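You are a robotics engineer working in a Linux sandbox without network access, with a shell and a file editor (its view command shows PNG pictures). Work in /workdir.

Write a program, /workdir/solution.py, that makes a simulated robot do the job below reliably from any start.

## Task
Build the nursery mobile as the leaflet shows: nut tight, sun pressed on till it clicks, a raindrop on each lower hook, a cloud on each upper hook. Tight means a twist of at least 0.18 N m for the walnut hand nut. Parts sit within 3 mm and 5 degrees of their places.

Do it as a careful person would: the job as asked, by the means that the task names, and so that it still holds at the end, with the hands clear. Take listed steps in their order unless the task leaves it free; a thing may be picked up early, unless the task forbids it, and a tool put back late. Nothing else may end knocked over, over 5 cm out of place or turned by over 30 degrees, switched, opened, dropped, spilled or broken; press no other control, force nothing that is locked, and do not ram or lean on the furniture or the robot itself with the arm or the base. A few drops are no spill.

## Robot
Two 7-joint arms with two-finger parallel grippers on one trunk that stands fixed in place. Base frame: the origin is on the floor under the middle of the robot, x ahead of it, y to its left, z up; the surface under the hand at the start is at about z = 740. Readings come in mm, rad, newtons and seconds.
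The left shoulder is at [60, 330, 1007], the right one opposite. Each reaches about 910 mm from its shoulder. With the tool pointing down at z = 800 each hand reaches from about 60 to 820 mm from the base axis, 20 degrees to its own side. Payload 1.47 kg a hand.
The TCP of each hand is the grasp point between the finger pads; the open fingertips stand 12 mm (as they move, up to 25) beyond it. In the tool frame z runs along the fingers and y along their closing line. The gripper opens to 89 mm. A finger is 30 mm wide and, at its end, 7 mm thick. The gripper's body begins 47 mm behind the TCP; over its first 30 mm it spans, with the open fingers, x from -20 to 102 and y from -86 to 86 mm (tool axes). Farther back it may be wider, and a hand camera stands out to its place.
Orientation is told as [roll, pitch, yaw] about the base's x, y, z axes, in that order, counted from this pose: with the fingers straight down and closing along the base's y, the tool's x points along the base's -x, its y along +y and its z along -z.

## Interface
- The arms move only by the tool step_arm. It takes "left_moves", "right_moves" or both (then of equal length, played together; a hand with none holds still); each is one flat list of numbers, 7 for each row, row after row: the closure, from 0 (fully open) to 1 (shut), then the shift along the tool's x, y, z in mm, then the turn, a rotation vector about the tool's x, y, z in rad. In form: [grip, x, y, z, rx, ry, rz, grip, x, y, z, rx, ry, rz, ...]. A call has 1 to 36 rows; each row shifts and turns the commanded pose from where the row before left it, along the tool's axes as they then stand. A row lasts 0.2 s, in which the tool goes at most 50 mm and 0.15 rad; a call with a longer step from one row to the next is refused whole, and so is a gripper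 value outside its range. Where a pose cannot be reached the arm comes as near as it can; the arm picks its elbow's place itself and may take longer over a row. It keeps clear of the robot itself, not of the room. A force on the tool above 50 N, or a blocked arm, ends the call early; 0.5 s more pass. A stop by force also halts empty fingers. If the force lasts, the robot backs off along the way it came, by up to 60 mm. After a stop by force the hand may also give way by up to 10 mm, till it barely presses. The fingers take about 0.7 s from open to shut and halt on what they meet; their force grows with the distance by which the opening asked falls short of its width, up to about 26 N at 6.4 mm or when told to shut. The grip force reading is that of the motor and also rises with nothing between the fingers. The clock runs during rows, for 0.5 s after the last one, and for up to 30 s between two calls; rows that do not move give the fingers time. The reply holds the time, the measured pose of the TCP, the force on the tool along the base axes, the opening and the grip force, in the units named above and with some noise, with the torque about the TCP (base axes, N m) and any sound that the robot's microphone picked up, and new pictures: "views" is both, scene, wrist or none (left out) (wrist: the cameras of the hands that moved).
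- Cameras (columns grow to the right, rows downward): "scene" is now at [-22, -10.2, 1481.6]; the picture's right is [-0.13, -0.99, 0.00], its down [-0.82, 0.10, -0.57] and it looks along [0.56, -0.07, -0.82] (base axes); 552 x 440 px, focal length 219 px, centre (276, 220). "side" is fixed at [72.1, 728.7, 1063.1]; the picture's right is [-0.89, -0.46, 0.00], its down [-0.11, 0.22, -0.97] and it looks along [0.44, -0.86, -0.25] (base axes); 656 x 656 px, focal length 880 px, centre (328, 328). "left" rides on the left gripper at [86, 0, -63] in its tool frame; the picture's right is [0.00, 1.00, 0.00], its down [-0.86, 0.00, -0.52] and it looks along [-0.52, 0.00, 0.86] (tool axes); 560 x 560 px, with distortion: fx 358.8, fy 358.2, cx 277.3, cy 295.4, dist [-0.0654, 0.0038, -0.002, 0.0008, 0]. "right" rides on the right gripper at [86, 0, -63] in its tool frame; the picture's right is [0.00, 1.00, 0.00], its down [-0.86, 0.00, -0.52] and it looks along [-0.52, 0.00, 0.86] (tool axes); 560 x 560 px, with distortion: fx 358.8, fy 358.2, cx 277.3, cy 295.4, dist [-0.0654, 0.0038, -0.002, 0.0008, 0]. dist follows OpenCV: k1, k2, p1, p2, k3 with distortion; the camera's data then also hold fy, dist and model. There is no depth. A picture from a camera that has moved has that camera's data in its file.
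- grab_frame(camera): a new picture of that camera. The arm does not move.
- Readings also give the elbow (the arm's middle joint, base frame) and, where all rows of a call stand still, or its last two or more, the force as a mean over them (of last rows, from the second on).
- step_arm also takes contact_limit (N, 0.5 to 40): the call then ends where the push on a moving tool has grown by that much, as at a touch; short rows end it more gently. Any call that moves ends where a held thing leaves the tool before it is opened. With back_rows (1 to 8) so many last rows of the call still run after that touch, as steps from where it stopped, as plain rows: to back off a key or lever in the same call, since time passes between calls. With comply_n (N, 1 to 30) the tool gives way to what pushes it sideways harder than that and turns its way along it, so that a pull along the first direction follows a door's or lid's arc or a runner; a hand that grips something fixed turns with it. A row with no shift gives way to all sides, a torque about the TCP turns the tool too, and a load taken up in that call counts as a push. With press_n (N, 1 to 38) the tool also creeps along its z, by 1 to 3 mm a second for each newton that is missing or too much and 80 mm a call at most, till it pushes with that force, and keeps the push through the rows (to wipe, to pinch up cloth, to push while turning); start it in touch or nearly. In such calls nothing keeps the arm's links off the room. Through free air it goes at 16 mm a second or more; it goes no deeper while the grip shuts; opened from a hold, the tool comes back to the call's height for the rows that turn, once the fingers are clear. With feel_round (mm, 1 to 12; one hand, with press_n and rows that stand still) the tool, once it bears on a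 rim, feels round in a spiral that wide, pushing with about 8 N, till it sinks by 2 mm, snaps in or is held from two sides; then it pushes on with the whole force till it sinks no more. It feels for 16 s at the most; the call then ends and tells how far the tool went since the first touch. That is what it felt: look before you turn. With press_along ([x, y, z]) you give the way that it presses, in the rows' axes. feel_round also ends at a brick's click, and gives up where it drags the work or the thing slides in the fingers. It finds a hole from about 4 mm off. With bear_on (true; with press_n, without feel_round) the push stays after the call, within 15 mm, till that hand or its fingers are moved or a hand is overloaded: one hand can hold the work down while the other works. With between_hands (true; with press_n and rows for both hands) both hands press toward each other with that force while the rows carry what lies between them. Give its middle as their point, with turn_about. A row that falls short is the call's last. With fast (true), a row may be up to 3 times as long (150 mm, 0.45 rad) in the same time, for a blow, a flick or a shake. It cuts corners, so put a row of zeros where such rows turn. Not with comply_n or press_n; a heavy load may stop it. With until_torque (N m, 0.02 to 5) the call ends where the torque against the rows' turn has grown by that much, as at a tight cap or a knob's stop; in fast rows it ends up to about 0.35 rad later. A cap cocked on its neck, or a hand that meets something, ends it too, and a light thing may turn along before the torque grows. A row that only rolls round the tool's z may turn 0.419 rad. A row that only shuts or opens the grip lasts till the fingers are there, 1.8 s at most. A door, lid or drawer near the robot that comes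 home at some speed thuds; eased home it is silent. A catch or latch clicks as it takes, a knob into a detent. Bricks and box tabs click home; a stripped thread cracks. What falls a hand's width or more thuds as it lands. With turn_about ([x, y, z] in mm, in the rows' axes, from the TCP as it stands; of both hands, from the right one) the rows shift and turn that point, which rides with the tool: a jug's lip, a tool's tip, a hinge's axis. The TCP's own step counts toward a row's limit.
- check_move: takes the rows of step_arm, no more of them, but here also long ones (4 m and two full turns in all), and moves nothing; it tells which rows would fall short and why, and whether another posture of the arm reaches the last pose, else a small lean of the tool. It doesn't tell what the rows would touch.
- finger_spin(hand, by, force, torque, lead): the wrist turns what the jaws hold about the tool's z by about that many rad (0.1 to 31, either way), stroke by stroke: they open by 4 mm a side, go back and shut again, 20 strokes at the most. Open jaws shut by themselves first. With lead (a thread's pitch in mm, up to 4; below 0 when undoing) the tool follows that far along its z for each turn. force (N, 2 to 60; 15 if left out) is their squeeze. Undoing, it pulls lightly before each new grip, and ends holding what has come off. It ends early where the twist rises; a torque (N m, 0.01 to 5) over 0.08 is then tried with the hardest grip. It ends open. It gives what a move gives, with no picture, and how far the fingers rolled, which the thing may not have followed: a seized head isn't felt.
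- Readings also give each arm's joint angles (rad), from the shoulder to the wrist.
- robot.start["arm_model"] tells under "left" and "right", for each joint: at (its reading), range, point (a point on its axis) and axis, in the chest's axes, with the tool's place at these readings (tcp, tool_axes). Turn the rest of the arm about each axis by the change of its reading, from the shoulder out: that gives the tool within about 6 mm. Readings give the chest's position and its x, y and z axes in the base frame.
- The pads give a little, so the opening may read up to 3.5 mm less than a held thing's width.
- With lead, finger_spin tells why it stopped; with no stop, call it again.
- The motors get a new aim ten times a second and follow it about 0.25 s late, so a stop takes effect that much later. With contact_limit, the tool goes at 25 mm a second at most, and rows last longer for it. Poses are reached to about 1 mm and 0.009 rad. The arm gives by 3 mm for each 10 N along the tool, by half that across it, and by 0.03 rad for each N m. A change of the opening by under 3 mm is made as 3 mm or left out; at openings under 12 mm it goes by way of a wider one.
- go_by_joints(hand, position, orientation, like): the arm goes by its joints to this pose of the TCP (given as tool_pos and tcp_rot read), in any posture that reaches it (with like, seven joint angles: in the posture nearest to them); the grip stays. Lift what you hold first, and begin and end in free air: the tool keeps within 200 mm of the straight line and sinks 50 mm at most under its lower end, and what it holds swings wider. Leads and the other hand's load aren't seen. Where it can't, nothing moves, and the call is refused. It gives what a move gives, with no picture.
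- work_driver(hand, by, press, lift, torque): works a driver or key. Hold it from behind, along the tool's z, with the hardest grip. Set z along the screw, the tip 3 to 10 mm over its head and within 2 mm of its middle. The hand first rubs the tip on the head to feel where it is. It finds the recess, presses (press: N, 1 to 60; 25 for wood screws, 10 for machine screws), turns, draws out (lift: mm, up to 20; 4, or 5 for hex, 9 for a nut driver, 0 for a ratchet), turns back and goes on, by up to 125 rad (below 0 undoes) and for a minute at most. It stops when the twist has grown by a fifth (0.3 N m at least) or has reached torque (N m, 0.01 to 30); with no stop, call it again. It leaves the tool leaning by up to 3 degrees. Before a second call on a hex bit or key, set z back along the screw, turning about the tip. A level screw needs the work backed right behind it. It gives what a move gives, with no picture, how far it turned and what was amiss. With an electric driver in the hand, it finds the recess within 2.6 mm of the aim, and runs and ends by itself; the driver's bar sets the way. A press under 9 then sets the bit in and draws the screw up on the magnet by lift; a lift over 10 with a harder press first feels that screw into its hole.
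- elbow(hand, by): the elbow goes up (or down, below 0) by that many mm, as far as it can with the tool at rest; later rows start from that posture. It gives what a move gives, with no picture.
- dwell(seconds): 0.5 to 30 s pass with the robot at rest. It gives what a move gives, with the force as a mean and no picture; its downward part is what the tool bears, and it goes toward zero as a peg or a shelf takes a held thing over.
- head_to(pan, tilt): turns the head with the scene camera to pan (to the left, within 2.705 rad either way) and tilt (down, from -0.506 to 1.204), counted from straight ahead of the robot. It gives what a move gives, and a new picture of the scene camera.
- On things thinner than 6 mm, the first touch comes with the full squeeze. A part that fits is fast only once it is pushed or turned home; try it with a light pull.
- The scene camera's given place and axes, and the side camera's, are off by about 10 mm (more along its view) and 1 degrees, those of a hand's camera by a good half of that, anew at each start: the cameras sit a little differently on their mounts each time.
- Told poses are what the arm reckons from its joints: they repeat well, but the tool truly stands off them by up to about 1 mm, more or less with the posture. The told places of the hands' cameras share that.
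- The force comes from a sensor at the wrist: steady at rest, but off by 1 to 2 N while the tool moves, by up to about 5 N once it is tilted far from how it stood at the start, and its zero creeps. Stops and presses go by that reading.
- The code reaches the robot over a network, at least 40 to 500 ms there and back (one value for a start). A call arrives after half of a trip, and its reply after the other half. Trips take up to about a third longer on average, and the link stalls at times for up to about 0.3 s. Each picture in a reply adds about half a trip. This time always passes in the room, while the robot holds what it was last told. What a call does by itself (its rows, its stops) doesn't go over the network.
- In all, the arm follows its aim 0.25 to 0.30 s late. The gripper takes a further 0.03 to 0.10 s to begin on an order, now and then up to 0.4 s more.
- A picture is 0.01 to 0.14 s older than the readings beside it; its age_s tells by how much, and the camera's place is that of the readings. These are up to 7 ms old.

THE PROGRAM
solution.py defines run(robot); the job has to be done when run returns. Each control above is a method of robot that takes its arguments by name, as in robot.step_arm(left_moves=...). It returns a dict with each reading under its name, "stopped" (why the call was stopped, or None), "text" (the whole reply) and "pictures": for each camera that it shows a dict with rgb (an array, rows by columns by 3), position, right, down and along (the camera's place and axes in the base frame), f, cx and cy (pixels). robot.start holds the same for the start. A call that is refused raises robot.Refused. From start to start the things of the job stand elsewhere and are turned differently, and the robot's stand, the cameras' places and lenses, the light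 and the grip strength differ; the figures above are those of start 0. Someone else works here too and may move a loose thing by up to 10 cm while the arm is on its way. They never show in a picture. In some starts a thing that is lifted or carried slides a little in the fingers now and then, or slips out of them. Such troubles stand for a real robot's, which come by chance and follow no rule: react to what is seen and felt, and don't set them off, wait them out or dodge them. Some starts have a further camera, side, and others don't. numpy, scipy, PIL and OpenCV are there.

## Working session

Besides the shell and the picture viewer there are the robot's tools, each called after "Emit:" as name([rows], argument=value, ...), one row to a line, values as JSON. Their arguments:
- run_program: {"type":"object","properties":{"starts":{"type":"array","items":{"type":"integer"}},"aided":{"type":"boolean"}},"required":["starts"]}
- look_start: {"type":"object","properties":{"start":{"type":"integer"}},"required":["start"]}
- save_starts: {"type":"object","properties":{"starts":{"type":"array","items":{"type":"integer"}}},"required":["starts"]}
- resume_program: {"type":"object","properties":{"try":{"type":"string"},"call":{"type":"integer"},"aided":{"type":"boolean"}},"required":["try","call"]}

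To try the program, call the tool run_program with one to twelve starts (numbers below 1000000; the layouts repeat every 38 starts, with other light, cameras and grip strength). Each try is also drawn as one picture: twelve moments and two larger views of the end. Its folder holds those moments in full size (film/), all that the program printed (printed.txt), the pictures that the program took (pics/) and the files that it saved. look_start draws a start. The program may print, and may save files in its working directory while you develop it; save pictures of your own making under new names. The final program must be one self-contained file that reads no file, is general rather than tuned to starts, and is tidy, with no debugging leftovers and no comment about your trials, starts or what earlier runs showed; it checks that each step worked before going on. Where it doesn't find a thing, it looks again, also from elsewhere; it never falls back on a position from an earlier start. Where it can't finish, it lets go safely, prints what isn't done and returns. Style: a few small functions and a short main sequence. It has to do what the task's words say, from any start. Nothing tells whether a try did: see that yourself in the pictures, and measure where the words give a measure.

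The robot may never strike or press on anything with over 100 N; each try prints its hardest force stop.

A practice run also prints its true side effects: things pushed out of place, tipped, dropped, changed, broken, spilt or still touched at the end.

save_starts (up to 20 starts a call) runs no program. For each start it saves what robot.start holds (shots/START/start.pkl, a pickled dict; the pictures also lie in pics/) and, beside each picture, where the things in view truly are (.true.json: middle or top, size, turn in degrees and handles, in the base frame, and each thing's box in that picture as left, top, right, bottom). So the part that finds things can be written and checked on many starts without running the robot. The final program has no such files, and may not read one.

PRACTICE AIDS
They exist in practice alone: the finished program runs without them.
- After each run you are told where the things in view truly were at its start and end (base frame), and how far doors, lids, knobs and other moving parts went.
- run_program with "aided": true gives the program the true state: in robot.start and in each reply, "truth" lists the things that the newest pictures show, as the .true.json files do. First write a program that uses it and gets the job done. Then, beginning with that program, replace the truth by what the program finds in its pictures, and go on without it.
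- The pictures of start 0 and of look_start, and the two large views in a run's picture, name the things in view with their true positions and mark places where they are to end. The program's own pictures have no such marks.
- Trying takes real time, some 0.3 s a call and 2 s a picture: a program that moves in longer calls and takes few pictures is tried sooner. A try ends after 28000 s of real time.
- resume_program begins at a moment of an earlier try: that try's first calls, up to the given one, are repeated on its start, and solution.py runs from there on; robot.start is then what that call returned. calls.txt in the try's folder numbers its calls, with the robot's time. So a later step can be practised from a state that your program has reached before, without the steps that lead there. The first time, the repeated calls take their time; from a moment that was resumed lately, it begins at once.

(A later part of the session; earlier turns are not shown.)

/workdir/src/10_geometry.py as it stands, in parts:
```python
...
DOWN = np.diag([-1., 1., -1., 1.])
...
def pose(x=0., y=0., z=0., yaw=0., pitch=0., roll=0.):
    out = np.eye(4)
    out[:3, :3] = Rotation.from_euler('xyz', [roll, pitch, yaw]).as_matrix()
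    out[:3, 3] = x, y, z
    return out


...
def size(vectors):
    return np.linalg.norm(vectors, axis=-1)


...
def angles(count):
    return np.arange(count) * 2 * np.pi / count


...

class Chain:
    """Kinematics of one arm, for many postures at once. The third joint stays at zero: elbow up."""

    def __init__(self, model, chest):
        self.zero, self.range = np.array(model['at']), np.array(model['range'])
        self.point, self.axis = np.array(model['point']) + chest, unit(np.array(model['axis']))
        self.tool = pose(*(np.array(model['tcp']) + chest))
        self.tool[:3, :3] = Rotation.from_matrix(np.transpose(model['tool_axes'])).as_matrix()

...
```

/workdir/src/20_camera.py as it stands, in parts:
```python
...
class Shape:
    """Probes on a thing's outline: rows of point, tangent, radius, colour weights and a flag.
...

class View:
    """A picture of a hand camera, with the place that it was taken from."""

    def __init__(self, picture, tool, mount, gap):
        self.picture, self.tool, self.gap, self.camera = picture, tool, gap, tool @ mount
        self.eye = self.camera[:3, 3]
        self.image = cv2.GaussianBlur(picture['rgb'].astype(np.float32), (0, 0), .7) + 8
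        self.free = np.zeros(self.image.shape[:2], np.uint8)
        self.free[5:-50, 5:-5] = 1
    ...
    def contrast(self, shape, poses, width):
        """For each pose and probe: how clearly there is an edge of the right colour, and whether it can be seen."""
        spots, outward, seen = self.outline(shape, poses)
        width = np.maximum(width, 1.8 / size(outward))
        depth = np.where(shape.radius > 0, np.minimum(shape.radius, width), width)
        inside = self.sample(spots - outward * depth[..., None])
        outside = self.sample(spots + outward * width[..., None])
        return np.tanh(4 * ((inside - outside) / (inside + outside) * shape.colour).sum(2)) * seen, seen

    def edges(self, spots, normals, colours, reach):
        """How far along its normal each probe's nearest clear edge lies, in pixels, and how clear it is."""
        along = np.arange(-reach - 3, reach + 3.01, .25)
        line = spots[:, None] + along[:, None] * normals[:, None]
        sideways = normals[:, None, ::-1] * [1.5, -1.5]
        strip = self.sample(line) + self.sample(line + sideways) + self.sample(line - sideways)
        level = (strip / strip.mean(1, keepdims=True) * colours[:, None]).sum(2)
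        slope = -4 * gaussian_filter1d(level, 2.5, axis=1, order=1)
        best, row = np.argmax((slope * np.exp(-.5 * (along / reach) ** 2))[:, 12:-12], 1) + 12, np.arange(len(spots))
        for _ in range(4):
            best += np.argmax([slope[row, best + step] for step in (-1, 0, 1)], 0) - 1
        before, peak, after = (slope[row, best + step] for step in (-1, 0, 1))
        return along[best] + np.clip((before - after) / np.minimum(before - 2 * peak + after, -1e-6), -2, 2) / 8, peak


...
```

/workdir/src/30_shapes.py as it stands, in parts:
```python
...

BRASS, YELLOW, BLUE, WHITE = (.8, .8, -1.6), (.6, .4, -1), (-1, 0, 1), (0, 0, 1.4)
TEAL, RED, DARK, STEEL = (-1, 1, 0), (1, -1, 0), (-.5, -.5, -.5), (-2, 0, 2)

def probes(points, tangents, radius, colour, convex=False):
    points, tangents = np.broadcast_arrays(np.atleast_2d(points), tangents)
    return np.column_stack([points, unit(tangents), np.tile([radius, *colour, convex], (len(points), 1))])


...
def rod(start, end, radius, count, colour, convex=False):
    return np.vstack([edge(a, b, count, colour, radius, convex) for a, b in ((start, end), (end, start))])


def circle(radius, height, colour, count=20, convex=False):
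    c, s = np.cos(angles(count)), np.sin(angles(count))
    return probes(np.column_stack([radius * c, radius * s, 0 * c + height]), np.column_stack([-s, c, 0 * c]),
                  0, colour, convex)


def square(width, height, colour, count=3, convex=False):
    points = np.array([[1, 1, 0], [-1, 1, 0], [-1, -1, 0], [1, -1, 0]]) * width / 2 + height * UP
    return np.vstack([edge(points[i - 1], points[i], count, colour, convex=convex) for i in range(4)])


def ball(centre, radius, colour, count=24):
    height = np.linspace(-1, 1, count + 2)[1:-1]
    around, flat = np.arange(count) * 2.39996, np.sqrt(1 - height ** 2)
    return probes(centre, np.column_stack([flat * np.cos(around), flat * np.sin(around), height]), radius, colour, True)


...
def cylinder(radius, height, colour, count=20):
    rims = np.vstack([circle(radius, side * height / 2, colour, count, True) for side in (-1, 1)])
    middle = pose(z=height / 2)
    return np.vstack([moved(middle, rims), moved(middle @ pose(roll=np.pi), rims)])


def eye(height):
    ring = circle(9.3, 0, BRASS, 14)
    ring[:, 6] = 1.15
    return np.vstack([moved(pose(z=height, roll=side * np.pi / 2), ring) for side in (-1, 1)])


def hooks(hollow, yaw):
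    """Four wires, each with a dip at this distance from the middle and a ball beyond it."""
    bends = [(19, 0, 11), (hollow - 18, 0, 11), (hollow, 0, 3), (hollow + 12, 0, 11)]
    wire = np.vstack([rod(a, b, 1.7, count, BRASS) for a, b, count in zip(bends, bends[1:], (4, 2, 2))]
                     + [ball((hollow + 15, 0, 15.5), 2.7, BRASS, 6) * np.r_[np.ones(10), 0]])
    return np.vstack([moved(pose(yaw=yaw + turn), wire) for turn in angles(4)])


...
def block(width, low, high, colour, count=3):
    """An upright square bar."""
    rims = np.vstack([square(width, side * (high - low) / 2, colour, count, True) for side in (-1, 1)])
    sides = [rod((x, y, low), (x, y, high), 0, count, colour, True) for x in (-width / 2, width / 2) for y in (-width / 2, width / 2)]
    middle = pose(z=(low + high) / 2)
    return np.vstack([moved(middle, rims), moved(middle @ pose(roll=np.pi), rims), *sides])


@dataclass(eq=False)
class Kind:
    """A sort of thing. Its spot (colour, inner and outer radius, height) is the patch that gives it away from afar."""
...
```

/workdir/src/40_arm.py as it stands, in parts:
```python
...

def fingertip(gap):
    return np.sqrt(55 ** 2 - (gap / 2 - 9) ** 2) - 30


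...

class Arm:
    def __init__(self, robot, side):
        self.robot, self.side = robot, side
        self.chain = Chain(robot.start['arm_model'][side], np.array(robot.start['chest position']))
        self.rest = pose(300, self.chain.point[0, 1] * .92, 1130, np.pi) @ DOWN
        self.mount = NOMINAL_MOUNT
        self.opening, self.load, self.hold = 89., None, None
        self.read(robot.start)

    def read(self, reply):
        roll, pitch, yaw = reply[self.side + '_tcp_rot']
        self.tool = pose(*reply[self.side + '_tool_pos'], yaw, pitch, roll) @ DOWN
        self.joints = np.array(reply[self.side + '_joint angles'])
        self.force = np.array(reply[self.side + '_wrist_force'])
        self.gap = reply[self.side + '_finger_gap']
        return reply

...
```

View /workdir/v/a.png

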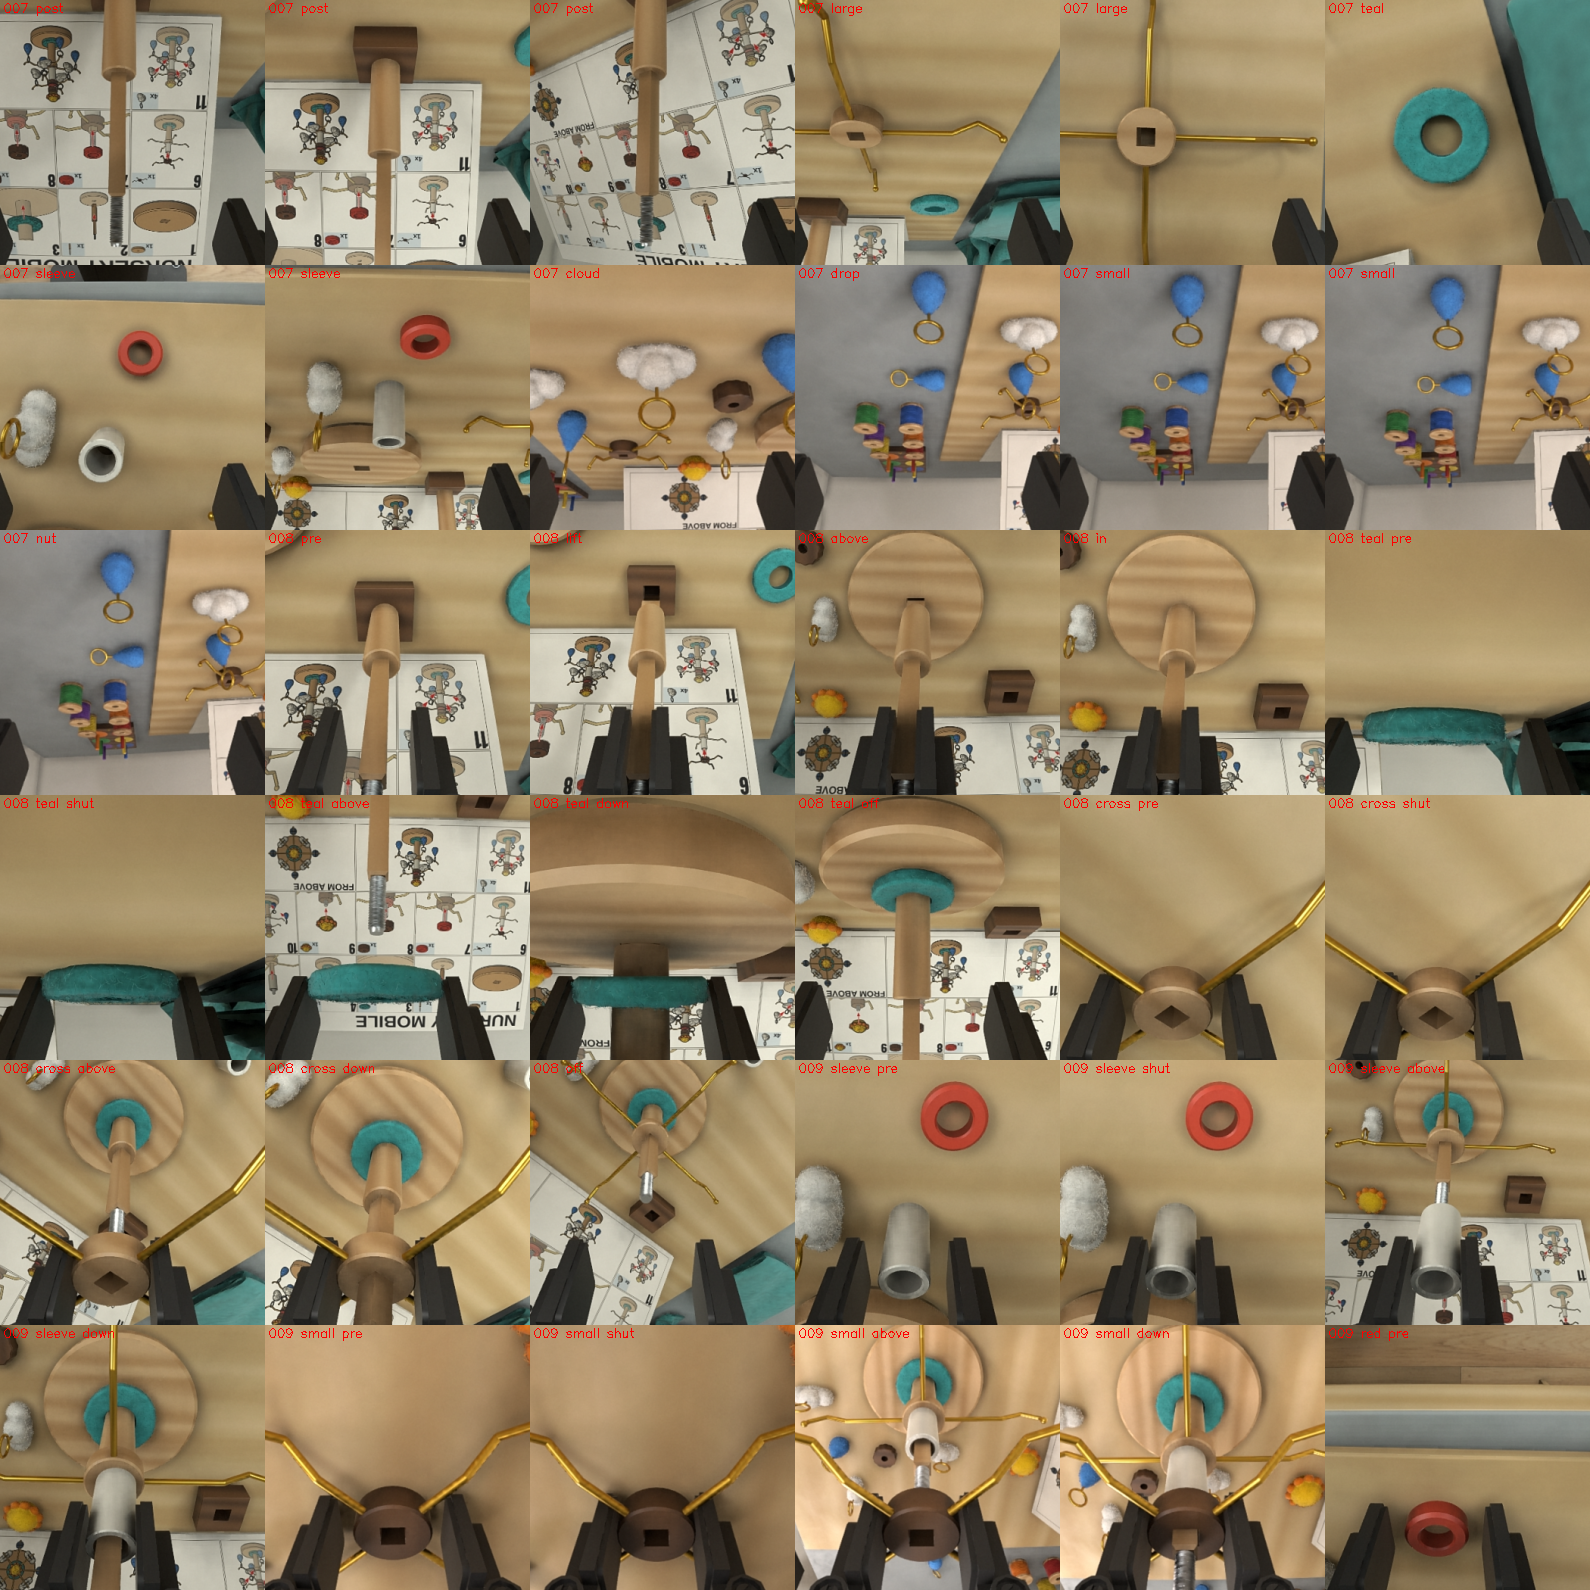

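```bash
cd /workdir/src && python - <<'EOF'
s=open('20_camera.py').read()
s=s.replace("""        return np.tanh(4 * ((inside - outside) / (inside + outside) * shape.colour).sum(2)) * seen, seen""",
"""        return np.tanh(4 * weighed((inside - outside) / (inside + outside), shape.colour)) * seen, seen""")
s=s.replace("""        level = (strip / strip.mean(1, keepdims=True) * colours[:, None]).sum(2)
        slope = -4 * gaussian_filter1d(level, 2.5, axis=1, order=1)
""","""        slope = weighed(-4 * gaussian_filter1d(strip / strip.mean(1, keepdims=True), 2.5, 1, 1), colours[:, None])
""")
s=s.replace("""class View:""",'''def weighed(change, colours):
    """How much of a change of colour is of the wanted sort; with no weights, any change counts."""
    grey = change.mean(-1)
    anyhow = np.hypot(grey, 3 * size(change - grey[..., None]))
    return np.where(colours.any(-1), (change * colours).sum(-1), anyhow)


class View:''')
open('20_camera.py','w').write(s)
s=open('30_shapes.py').read()
a=s.index('BRASS, YELLOW');b=s.index('def probes')
s=s[:a]+'''BRASS, YELLOW, BLUE, WHITE = (.3, 1.4, -1.7), (1.5, .2, -1.8), (-2, 1, .7), (-.3, .5, 1.6)
TEAL, RED, DARK, LIGHT, ANY = (-1.7, .8, .6), (1.6, -2.2, .2), (0, -1.2, -.4), (1.5, 1.5, 1.5), (0, 0, 0)


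'''+s[b:]
a=s.index('@dataclass(eq=False)\nclass Kind')
s=s[:a]+'''def grip(height, wide, tight, width, lean=0., at=(0, 0), yaw=0.):
    """A grip that has the part's axis, at this height, at (x, z) of the tool. A lean below 0 lowers the camera."""
    return Grip(pose(z=height, yaw=yaw, pitch=lean) @ DOWN @ pose(-at[0], 0, -at[1]), wide, tight, width)


def side_grips(wide, tight, width, leans=(-.35, .35, -.66, .66)):
    """Leaning grips on a flat part, with the lower corner of the fingers just clear of its foot."""
    return [grip(1.8, wide, tight, width, lean, (-np.sign(lean) * (15.5 - 8 * np.cos(lean)),
                                                 fingertip(max(tight, width - 6)) - 8 * np.sin(-abs(lean))))
            for lean in leans]


def eye_grips(height):
    return [grip(height, 36, 17.5, 20.9, lean, (0, 14), np.pi / 2) for lean in (-.3, -.15, -.5, .35, .55)]


@dataclass(eq=False)
class Grip:
    """The tool's pose in the part's frame, the openings to come with and to hold with, and the part's width."""
    tool: np.ndarray
    wide: float
    tight: float
    width: float


@dataclass(eq=False)
class Kind:
    """A sort of thing. Its spot (colour, inner and outer radius, height) is what gives it away from afar."""
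    name: str
    shape: Shape
    spot: tuple
    grips: list = ()
    symmetry: int = 0
    eye: float = 0.


@dataclass(eq=False)
class Part:
    kind: Kind
    pose: np.ndarray = None
    mounted: bool = False


STUD = np.vstack([rod((0, 0, 195), (0, 0, 205), 3.8, 6, ANY), circle(3, 207, ANY, 8)])
BASE = Kind('base', Shape(square(16.3, 24, DARK, 6), circle(58, 24, LIGHT, 16)), (DARK, 3, 18, 26), symmetry=4)
HOLDER = Kind('holder', Shape(block(49.8, 0, 20, DARK)), (DARK, 19, 42, 15), symmetry=4)
POST = Kind('post', Shape(STUD, rod((0, 0, 180), (0, 0, 194), 3.8, 4, ANY), rod((0, 0, 25), (0, 0, 96), 12, 6, ANY),
                          block(10, 100, 178, ANY, 5)), (ANY, 6, 20, 100),
            [grip(162, 36, 0, 10, lean, (0, 14)) for lean in (0, -.35, .35)], 4)
TEAL_RING = Kind('teal ring', Shape(cylinder(28.6, 10, TEAL, 28)), (TEAL, 22, 37, 7), side_grips(76, 54, 58, (-.68,)))
LARGE_CROSS = Kind('large cross', Shape(hooks(80, 0), square(10.5, 14, DARK, 4)), (DARK, 1, 11, 16),
                   [grip(26, 46, 0, 33.5, yaw=np.pi / 4)], 4)
SLEEVE = Kind('sleeve', Shape(cylinder(10.8, 44, WHITE), rod((0, 0, 4), (0, 0, 42), 11, 4, WHITE), circle(7.4, 44, DARK, 14)),
              (DARK, 3, 9.3, 46), [grip(55, 38, 0, 22)])
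SMALL_CROSS = Kind('small cross', Shape(hooks(58, np.pi / 4), square(10.6, 14, DARK), cylinder(16.6, 14, DARK)),
                   (DARK, 11, 26, 9), [grip(26, 46, 0, 33.5)], 4)
RED_RING = Kind('red ring', Shape(cylinder(13.6, 10, RED, 24)), (RED, 10, 21, 7), [grip(26.3, 44, 0, 28)])
NUT = Kind('nut', Shape(cylinder(14.7, 14, DARK, 24), circle(4.1, 14, DARK, 12)), (DARK, 9, 23, 9), [grip(26.3, 46, 0, 29.5)])
SUN = Kind('sun', Shape(ball((0, 0, 13), 17, YELLOW, 30), *(ball((17 * np.cos(a), 17 * np.sin(a), 11), 5, YELLOW, 12)
                                                           for a in angles(12))),
           (YELLOW, 12, 30, 14), [grip(27.5, 58, 37, 43)])
DROP = Kind('raindrop', Shape(ball((0, 0, 11), 12.6, BLUE, 36), ball((0, 0, 34), 2.8, BLUE, 12), eye(53),
                              rod((0, 0, 39), (0, 0, 43), 1, 1, BRASS)), (BLUE, 7, 24, 12), eye_grips(53), 2, 53)
CLOUD = Kind('cloud', Shape(ball((-14.5, 0, 9), 9.7, WHITE, 24), ball((14.5, 0, 9), 9.7, WHITE, 24),
                            ball((0, 0, 17.5), 10.7, WHITE, 36), eye(44), rod((0, 0, 30), (0, 0, 34), 1, 1, BRASS)),
             (WHITE, 6, 32, 12), eye_grips(44), 2, 44)
'''
s=s.replace('''def side_grips(wide, tight, width, leans=(-.35, .35, -.66, .66)):
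    """Leaning grips on a flat part, with the lower corner of the fingers just clear of its foot."""
    return [grip(1.8, wide, tight, width, lean, (-np.sign(lean) * (15.5 - 8 * np.cos(lean)),
                                                 fingertip(max(tight, width - 6)) - 8 * np.sin(-abs(lean))))
            for lean in leans]
''','''def side_grips(wide, tight, width, leans=(-.35, .35, -.66, .66)):
    """Leaning grips on a flat part, with the lower corner of the fingers just clear of its foot."""
    tip = fingertip(max(tight, width - 6))
    return [grip(1.5, wide, tight, width, lean, (np.sign(-lean) * (15.5 - 2 * np.cos(lean)), tip + 2 * np.sin(abs(lean))))
            for lean in leans]
''')
open('30_shapes.py','w').write(s)
s=open('40_arm.py').read()
a=s.index('def fingertip');b=s.index('class Arm')
hand=s[a:b]; s=s[:a]+s[b:]
s=s.replace("self.rest = pose(300, self.chain.point[0, 1] * .92, 1130, np.pi) @ DOWN","self.rest = pose(290, self.chain.point[0, 1], 1230, np.pi) @ DOWN")
s=s.replace("self.opening, self.load, self.hold = 89., None, None","self.opening, self.load, self.grip, self.hold = 89., None, None, None")
open('40_arm.py','w').write(s)
s=open('10_geometry.py').read()
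s=s.replace('class Chain:',hand+'class Chain:')
open('10_geometry.py','w').write(s)
EOF
cd /workdir; sed -n 1,200p runs/008_start0/solution.py | grep -n -i -B1 -A6 "teal" | head -40; cat runs/011_start0/solution.py runs/012_start0/solution.py | grep -n -E "press|finger_spin|until|rot\(" | cut -c1-260
```

```text
26-    Rv=rot([0,-.68,0]); t=np.array([566,240,752.])-Rv@[8,0,17]
27:    L.jgo(t+[0,0,150],Rv,0); L.set(G(72)); L.go(t+[0,0,15],Rv); L.go(t,Rv,step=3,contact_limit=3); snap(L,'teal pre'); side()
28:    L.set(G(55)); snap(L,'teal shut')
29:    L.go(t+[0,0,240],Rv); t=np.array([bx,by,985.])-Rv@[8,0,17]; L.jgo(t,Rv,0); snap(L,'teal above')
30:    L.go(t-[0,0,115],Rv,step=10,contact_limit=3); say(L,'teal mid')
31:    L.go(t-[0,0,209],Rv,step=4,contact_limit=3); snap(L,'teal down'); side()
32:    L.set(G(70)); L.go(L.p+[-60,0,60],Rv); snap(L,'teal off'); L.go(L.p+[0,0,150],Rv)
33-    # large cross
34-    Rv=rot([0,0,ya+np.pi/4]); t=np.array([385,183.4,773.])
35-    L.jgo(t+[0,0,100],Rv,0); L.set(G(46)); L.go(t+[0,0,15],Rv); L.go(t,Rv,step=3,contact_limit=3); snap(L,'cross pre')
36-    L.set(1); snap(L,'cross shut')
37-    L.go(t+[0,0,230],Rv); t=np.array([bx,by,992.]); L.jgo(t,Rv,0); L.go(t,Rv); snap(L,'cross above'); side()
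38-    L.go(t-[0,0,74],Rv,step=2.5,contact_limit=4); snap(L,'cross down'); side()
8:    L.go([bx,by,931+off],rot([0,0,.8]),step=2.5,contact_limit=3); say(L,'down'); print('bottom',L.p[2]-off)
10:    L.set(G(42)); L.go([bx,by,z],rot([0,0,3.1]),turn=.14); say(L,'back'); print(L.q)
11:    R0=rot([0,0,3.1]); tot=0
15:        L.play([[1,0,0,0,0,0,0]]*3+[[1,0,0,0,0,0,.3]]*8,press_n=15,until_torque=.12); say(L,'turn')
21:        L.play([[1,0,0,0,0,0,.05]]+[[1,0,0,0,0,0,0]]*2,press_n=20); say(L,'fine')
33:    az=2.36; u=np.array([np.cos(az),np.sin(az),0]); Rv=rot([0,-.66,az-np.pi]); tip=np.array([bx,by,771+9.])+47*u; t=tip-Rv@[0,0,24]
34:    L.jgo([400,150,1050],rot([0,0,0]),0); L.set(1); L.jgo(t-Rv@[0,0,130],Rv,0); L.go(t+[0,0,6]); L.go(t-[0,0,6],step=2,contact_limit=3); say(L,'touch')
35:    L.set(1,6,press_n=25,press_along=[float(v) for v in L.R.T@[0,0,-1]],bear_on=True); say(L,'bear'); side()
36:    Rv=rot([0,0,-2.6]); R.jgo([bx,by,1050],Rv,0); R.set(G(44)); R.go([bx,by,964],Rv);R.go([bx,by,964],Rv); snap(R,'pre')
38:        r=R.read(robot.finger_spin(hand='right',by=31,force=15,torque=.25,lead=1.25)); say(R,'spin'); L.read(r); say(L,'holder'); side()
```

```bash
cd /workdir && ls -la . src && cat build.py && cat src/00* src/10_geometry.py
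```

```text
.:
total 200752
drwxr-xr-x  9 agent agent      4096 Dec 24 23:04 .
drwxr-xr-x 22 root  root       4096 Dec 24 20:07 ..
drwxr-xr-x  2 agent agent      4096 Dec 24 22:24 __pycache__
-rw-r--r--  1 agent agent      2232 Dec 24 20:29 ba0.py
-rw-r--r--  1 agent agent       584 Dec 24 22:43 build.py
-rw-r--r--  1 agent agent      1654 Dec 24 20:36 cal0.pkl
-rw-r--r--  1 agent agent      1422 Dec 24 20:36 cal0.py
-rw-r--r--  1 agent agent      1464 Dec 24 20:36 cal1.py
-rw-r--r--  1 agent agent      3211 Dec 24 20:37 cal2.py
-rw-r--r--  1 agent agent       601 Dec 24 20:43 cal2_cam.pkl
-rw-r--r--  1 agent agent       601 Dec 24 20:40 cal2_tool.pkl
-rw-r--r--  1 agent agent 205408595 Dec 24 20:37 cams.pkl
-rw-r--r--  1 agent agent      2298 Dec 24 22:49 collect.py
-rw-r--r--  1 agent agent         0 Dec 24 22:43 dev.py
-rw-r--r--  1 agent agent       906 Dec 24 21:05 hdr.py
-rw-r--r--  1 agent agent      1559 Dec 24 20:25 kin0.py
-rw-r--r--  1 agent agent      2369 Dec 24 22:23 lib0.py
-rw-r--r--  1 agent agent       657 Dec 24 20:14 mont.py
-rw-r--r--  1 agent agent      3425 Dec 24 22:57 mounts.pkl
-rw-r--r--  1 agent agent      1141 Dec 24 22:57 off.py
drwxr-xr-x  2 agent agent      4096 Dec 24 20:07 pics
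-rw-r--r--  1 agent agent      2371 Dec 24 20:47 rect.py
drwxr-xr-x 30 agent agent      4096 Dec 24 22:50 runs
drwxr-xr-x 42 agent agent      4096 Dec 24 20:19 shots
-rw-r--r--  1 agent agent       493 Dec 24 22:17 show.py
-rw-r--r--  1 agent agent     19743 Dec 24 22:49 solution.py
drwxr-xr-x  2 agent agent      4096 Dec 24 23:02 src
drwxr-xr-x  3 agent agent      4096 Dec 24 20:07 start0
-rw-r--r--  1 agent agent      1024 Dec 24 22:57 t1.py
-rw-r--r--  1 agent agent      2194 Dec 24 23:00 t2.py
-rw-r--r--  1 agent agent       628 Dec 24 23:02 t3.py
-rw-r--r--  1 agent agent      1938 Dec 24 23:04 t4.py
-rw-r--r--  1 agent agent       536 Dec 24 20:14 truth.py
drwxr-xr-x  2 agent agent      4096 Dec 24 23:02 v
-rw-r--r--  1 agent agent      3834 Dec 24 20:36 vis0.py

src:
total 52
drwxr-xr-x 2 agent agent 4096 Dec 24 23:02 .
drwxr-xr-x 9 agent agent 4096 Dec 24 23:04 ..
-rw-r--r-- 1 agent agent 5552 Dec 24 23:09 10_geometry.py
-rw-r--r-- 1 agent agent 7646 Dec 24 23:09 20_camera.py
-rw-r--r-- 1 agent agent 7515 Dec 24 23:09 30_shapes.py
-rw-r--r-- 1 agent agent 3325 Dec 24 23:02 35_find.py
-rw-r--r-- 1 agent agent 4543 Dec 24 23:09 40_arm.py
-rw-r--r-- 1 agent agent 6781 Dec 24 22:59 50_plan.py
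import glob,sys,re
def source(debug=True,files=None):
    out=''
    for f in sorted(glob.glob('/workdir/src/*.py')):
        if files and not any(f.split('/')[-1].startswith(x) for x in files): continue
        for l in open(f):
            if l.rstrip().endswith('#DBG') and not debug: continue
            out+=l
    return out
if __name__=='__main__':
    mode=sys.argv[1]
    if mode=='final': s=source(False)
    else:
        s=source(True)+'\n\n'+open('/workdir/dev.py').read()
        if mode!='dev': s+='\n\n'+open(mode).read()
    open('/workdir/solution.py','w').write(s)
"""Builds the nursery mobile with both arms, guided by the hand cameras and the wrist force.

Lengths are in mm and angles in rad. A pose is a 4 x 4 matrix in the robot's base frame.
A part's own frame has its origin in the middle of its foot and z upward.
"""
from dataclasses import dataclass

import cv2
import numpy as np
from scipy.ndimage import gaussian_filter1d
from scipy.spatial.distance import cdist
from scipy.spatial.transform import Rotation

BOARD, TABLE = 747., 740.
WALL = -625.
DOWN = np.diag([-1., 1., -1., 1.])
UP = np.array([0., 0., 1.])


class Trouble(Exception):
    """A step did not work out as planned."""


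# ---------------------------------------------------------------- poses

def pose(x=0., y=0., z=0., yaw=0., pitch=0., roll=0.):
    out = np.eye(4)
    out[:3, :3] = Rotation.from_euler('xyz', [roll, pitch, yaw]).as_matrix()
    out[:3, 3] = x, y, z
    return out


def nudged(start, steps):
    """The poses got by shifting start and turning it about its origin, in base axes."""
    steps = np.atleast_2d(steps)
    out = np.tile(start, (len(steps), 1, 1))
    out[:, :3, 3] += steps[:, :3]
    out[:, :3, :3] = Rotation.from_rotvec(steps[:, 3:]).as_matrix() @ start[:3, :3]
    return out


def difference(a, b):
    """The step by which nudged() leads from pose b to pose a."""
    turn = a[..., :3, :3] @ np.swapaxes(b[..., :3, :3], -1, -2)
    return np.concatenate([a[..., :3, 3] - b[..., :3, 3], Rotation.from_matrix(turn).as_rotvec()], -1)


def carried(poses, points):
    return points @ np.swapaxes(poses[..., :3, :3], -1, -2) + poses[..., None, :3, 3]


def inverse(matrix):
    return np.linalg.inv(matrix)


def size(vectors):
    return np.linalg.norm(vectors, axis=-1)


def unit(vectors):
    return vectors / np.maximum(size(vectors), 1e-9)[..., None]


def angles(count):
    return np.arange(count) * 2 * np.pi / count


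def heading(matrix):
    return np.arctan2(matrix[1, 0], matrix[0, 0])


def tilt(matrix):
    return np.arccos(np.clip(matrix[2, 2], -1, 1))


def gap_between(a, b):
    return size(a[:3, 3] - b[:3, 3])


def fingertip(gap):
    return np.sqrt(55 ** 2 - (gap / 2 - 9) ** 2) - 30


def hand_boxes(gap):
    """Low and high corners of boxes round the gripper, in the tool frame. The first four are the fingers."""
    tip, half, wide = fingertip(gap), gap / 2, min(90, 54 + gap / 2)
    return np.array([[-15.5, half, tip - 11, 15.5, half + 7, tip], [-15.5, -half - 7, tip - 11, 15.5, -half, tip],
                     [-15.5, half, tip - 62, 15.5, half + 14, tip - 11],
                     [-15.5, -half - 14, tip - 62, 15.5, -half, tip - 11],
                     [-22, -wide, -104, 22, wide, -42], [-28, -55, -150, 28, 55, -47], [-61, -21, -125, -25, 21, -81],
                     [73, -16, -107, 113, 16, -58], [25, -12, -140, 80, 12, -85]]).reshape(-1, 2, 3)


def corners(boxes):
    return np.stack([boxes[:, [i, j, k], [0, 1, 2]] for i in (0, 1) for j in (0, 1) for k in (0, 1)], 1)


class Chain:
    """Kinematics of one arm, for many postures at once. The third joint stays at zero: elbow up."""

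    def __init__(self, model, chest):
        self.zero, self.range = np.array(model['at']), np.array(model['range'])
        self.point, self.axis = np.array(model['point']) + chest, unit(np.array(model['axis']))
        self.tool = pose(*(np.array(model['tcp']) + chest))
        self.tool[:3, :3] = Rotation.from_matrix(np.transpose(model['tool_axes'])).as_matrix()

    def forward(self, joints):
        """Tool poses, and a point on each joint's axis with that axis."""
        joints = np.atleast_2d(joints)
        link, points, axes = np.tile(np.eye(4), (len(joints), 1, 1)), [], []
        for point, axis, angle in zip(self.point, self.axis, (joints - self.zero).T):
            points.append(carried(link, point[None])[:, 0])
            axes.append(link[:, :3, :3] @ axis)
            link = link @ nudged(pose(*point), np.outer(angle, np.r_[0, 0, 0, axis])) @ pose(*-point)
        return link @ self.tool, np.stack(points, 1), np.stack(axes, 1)

    def solve(self, tools):
        """Postures for these tool poses; NaN where there is none well within the joints' ranges."""
        tools = np.reshape(tools, (-1, 4, 4))
        joints = np.tile([0., 0., 0., 1.6, 0., 1.2, 0.], (len(tools), 1))
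        reach = tools[:, :3, 3] - 150 * tools[:, :3, 2] - self.point[0]
        joints[:, 0] = np.arctan2(reach[:, 1], reach[:, 0]) * self.axis[0, 2]
        now, _, axes = self.forward(joints)
        flat = np.cross(np.cross(axes[:, 6], tools[:, :3, 0]), axes[:, 6])
        joints[:, 6] = np.arctan2((np.cross(now[:, :3, 0], flat) * axes[:, 6]).sum(1), (now[:, :3, 0] * flat).sum(1))
        weight = np.array([1, 1, 1, 300, 300, 300])
        for _ in range(25):
            now, points, axes = self.forward(joints)
            error = difference(tools, now) * weight
            jacobian = np.concatenate([np.cross(axes, now[:, None, :3, 3] - points), axes], 2) * weight
            jacobian[:, 2] = 0
            step = np.linalg.solve(jacobian @ np.swapaxes(jacobian, 1, 2) + 50 * np.eye(7),
                                   jacobian @ error[..., None])[..., 0]
            joints += step / np.maximum(1, abs(step).max(1) / .4)[:, None]
        joints[:, 6] = (joints[:, 6] + np.pi) % (2 * np.pi) - np.pi
        within = (joints > self.range[:, 0] + .2) & (joints < self.range[:, 1] - .2)
        good = (size(error) < 1) & within.all(1) & (joints[:, 3] > .65) & (abs(joints[:, 4]) < 1.7)
        return np.where(good[:, None], joints, np.nan)cat: 'src/00*': No such file or directory
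```

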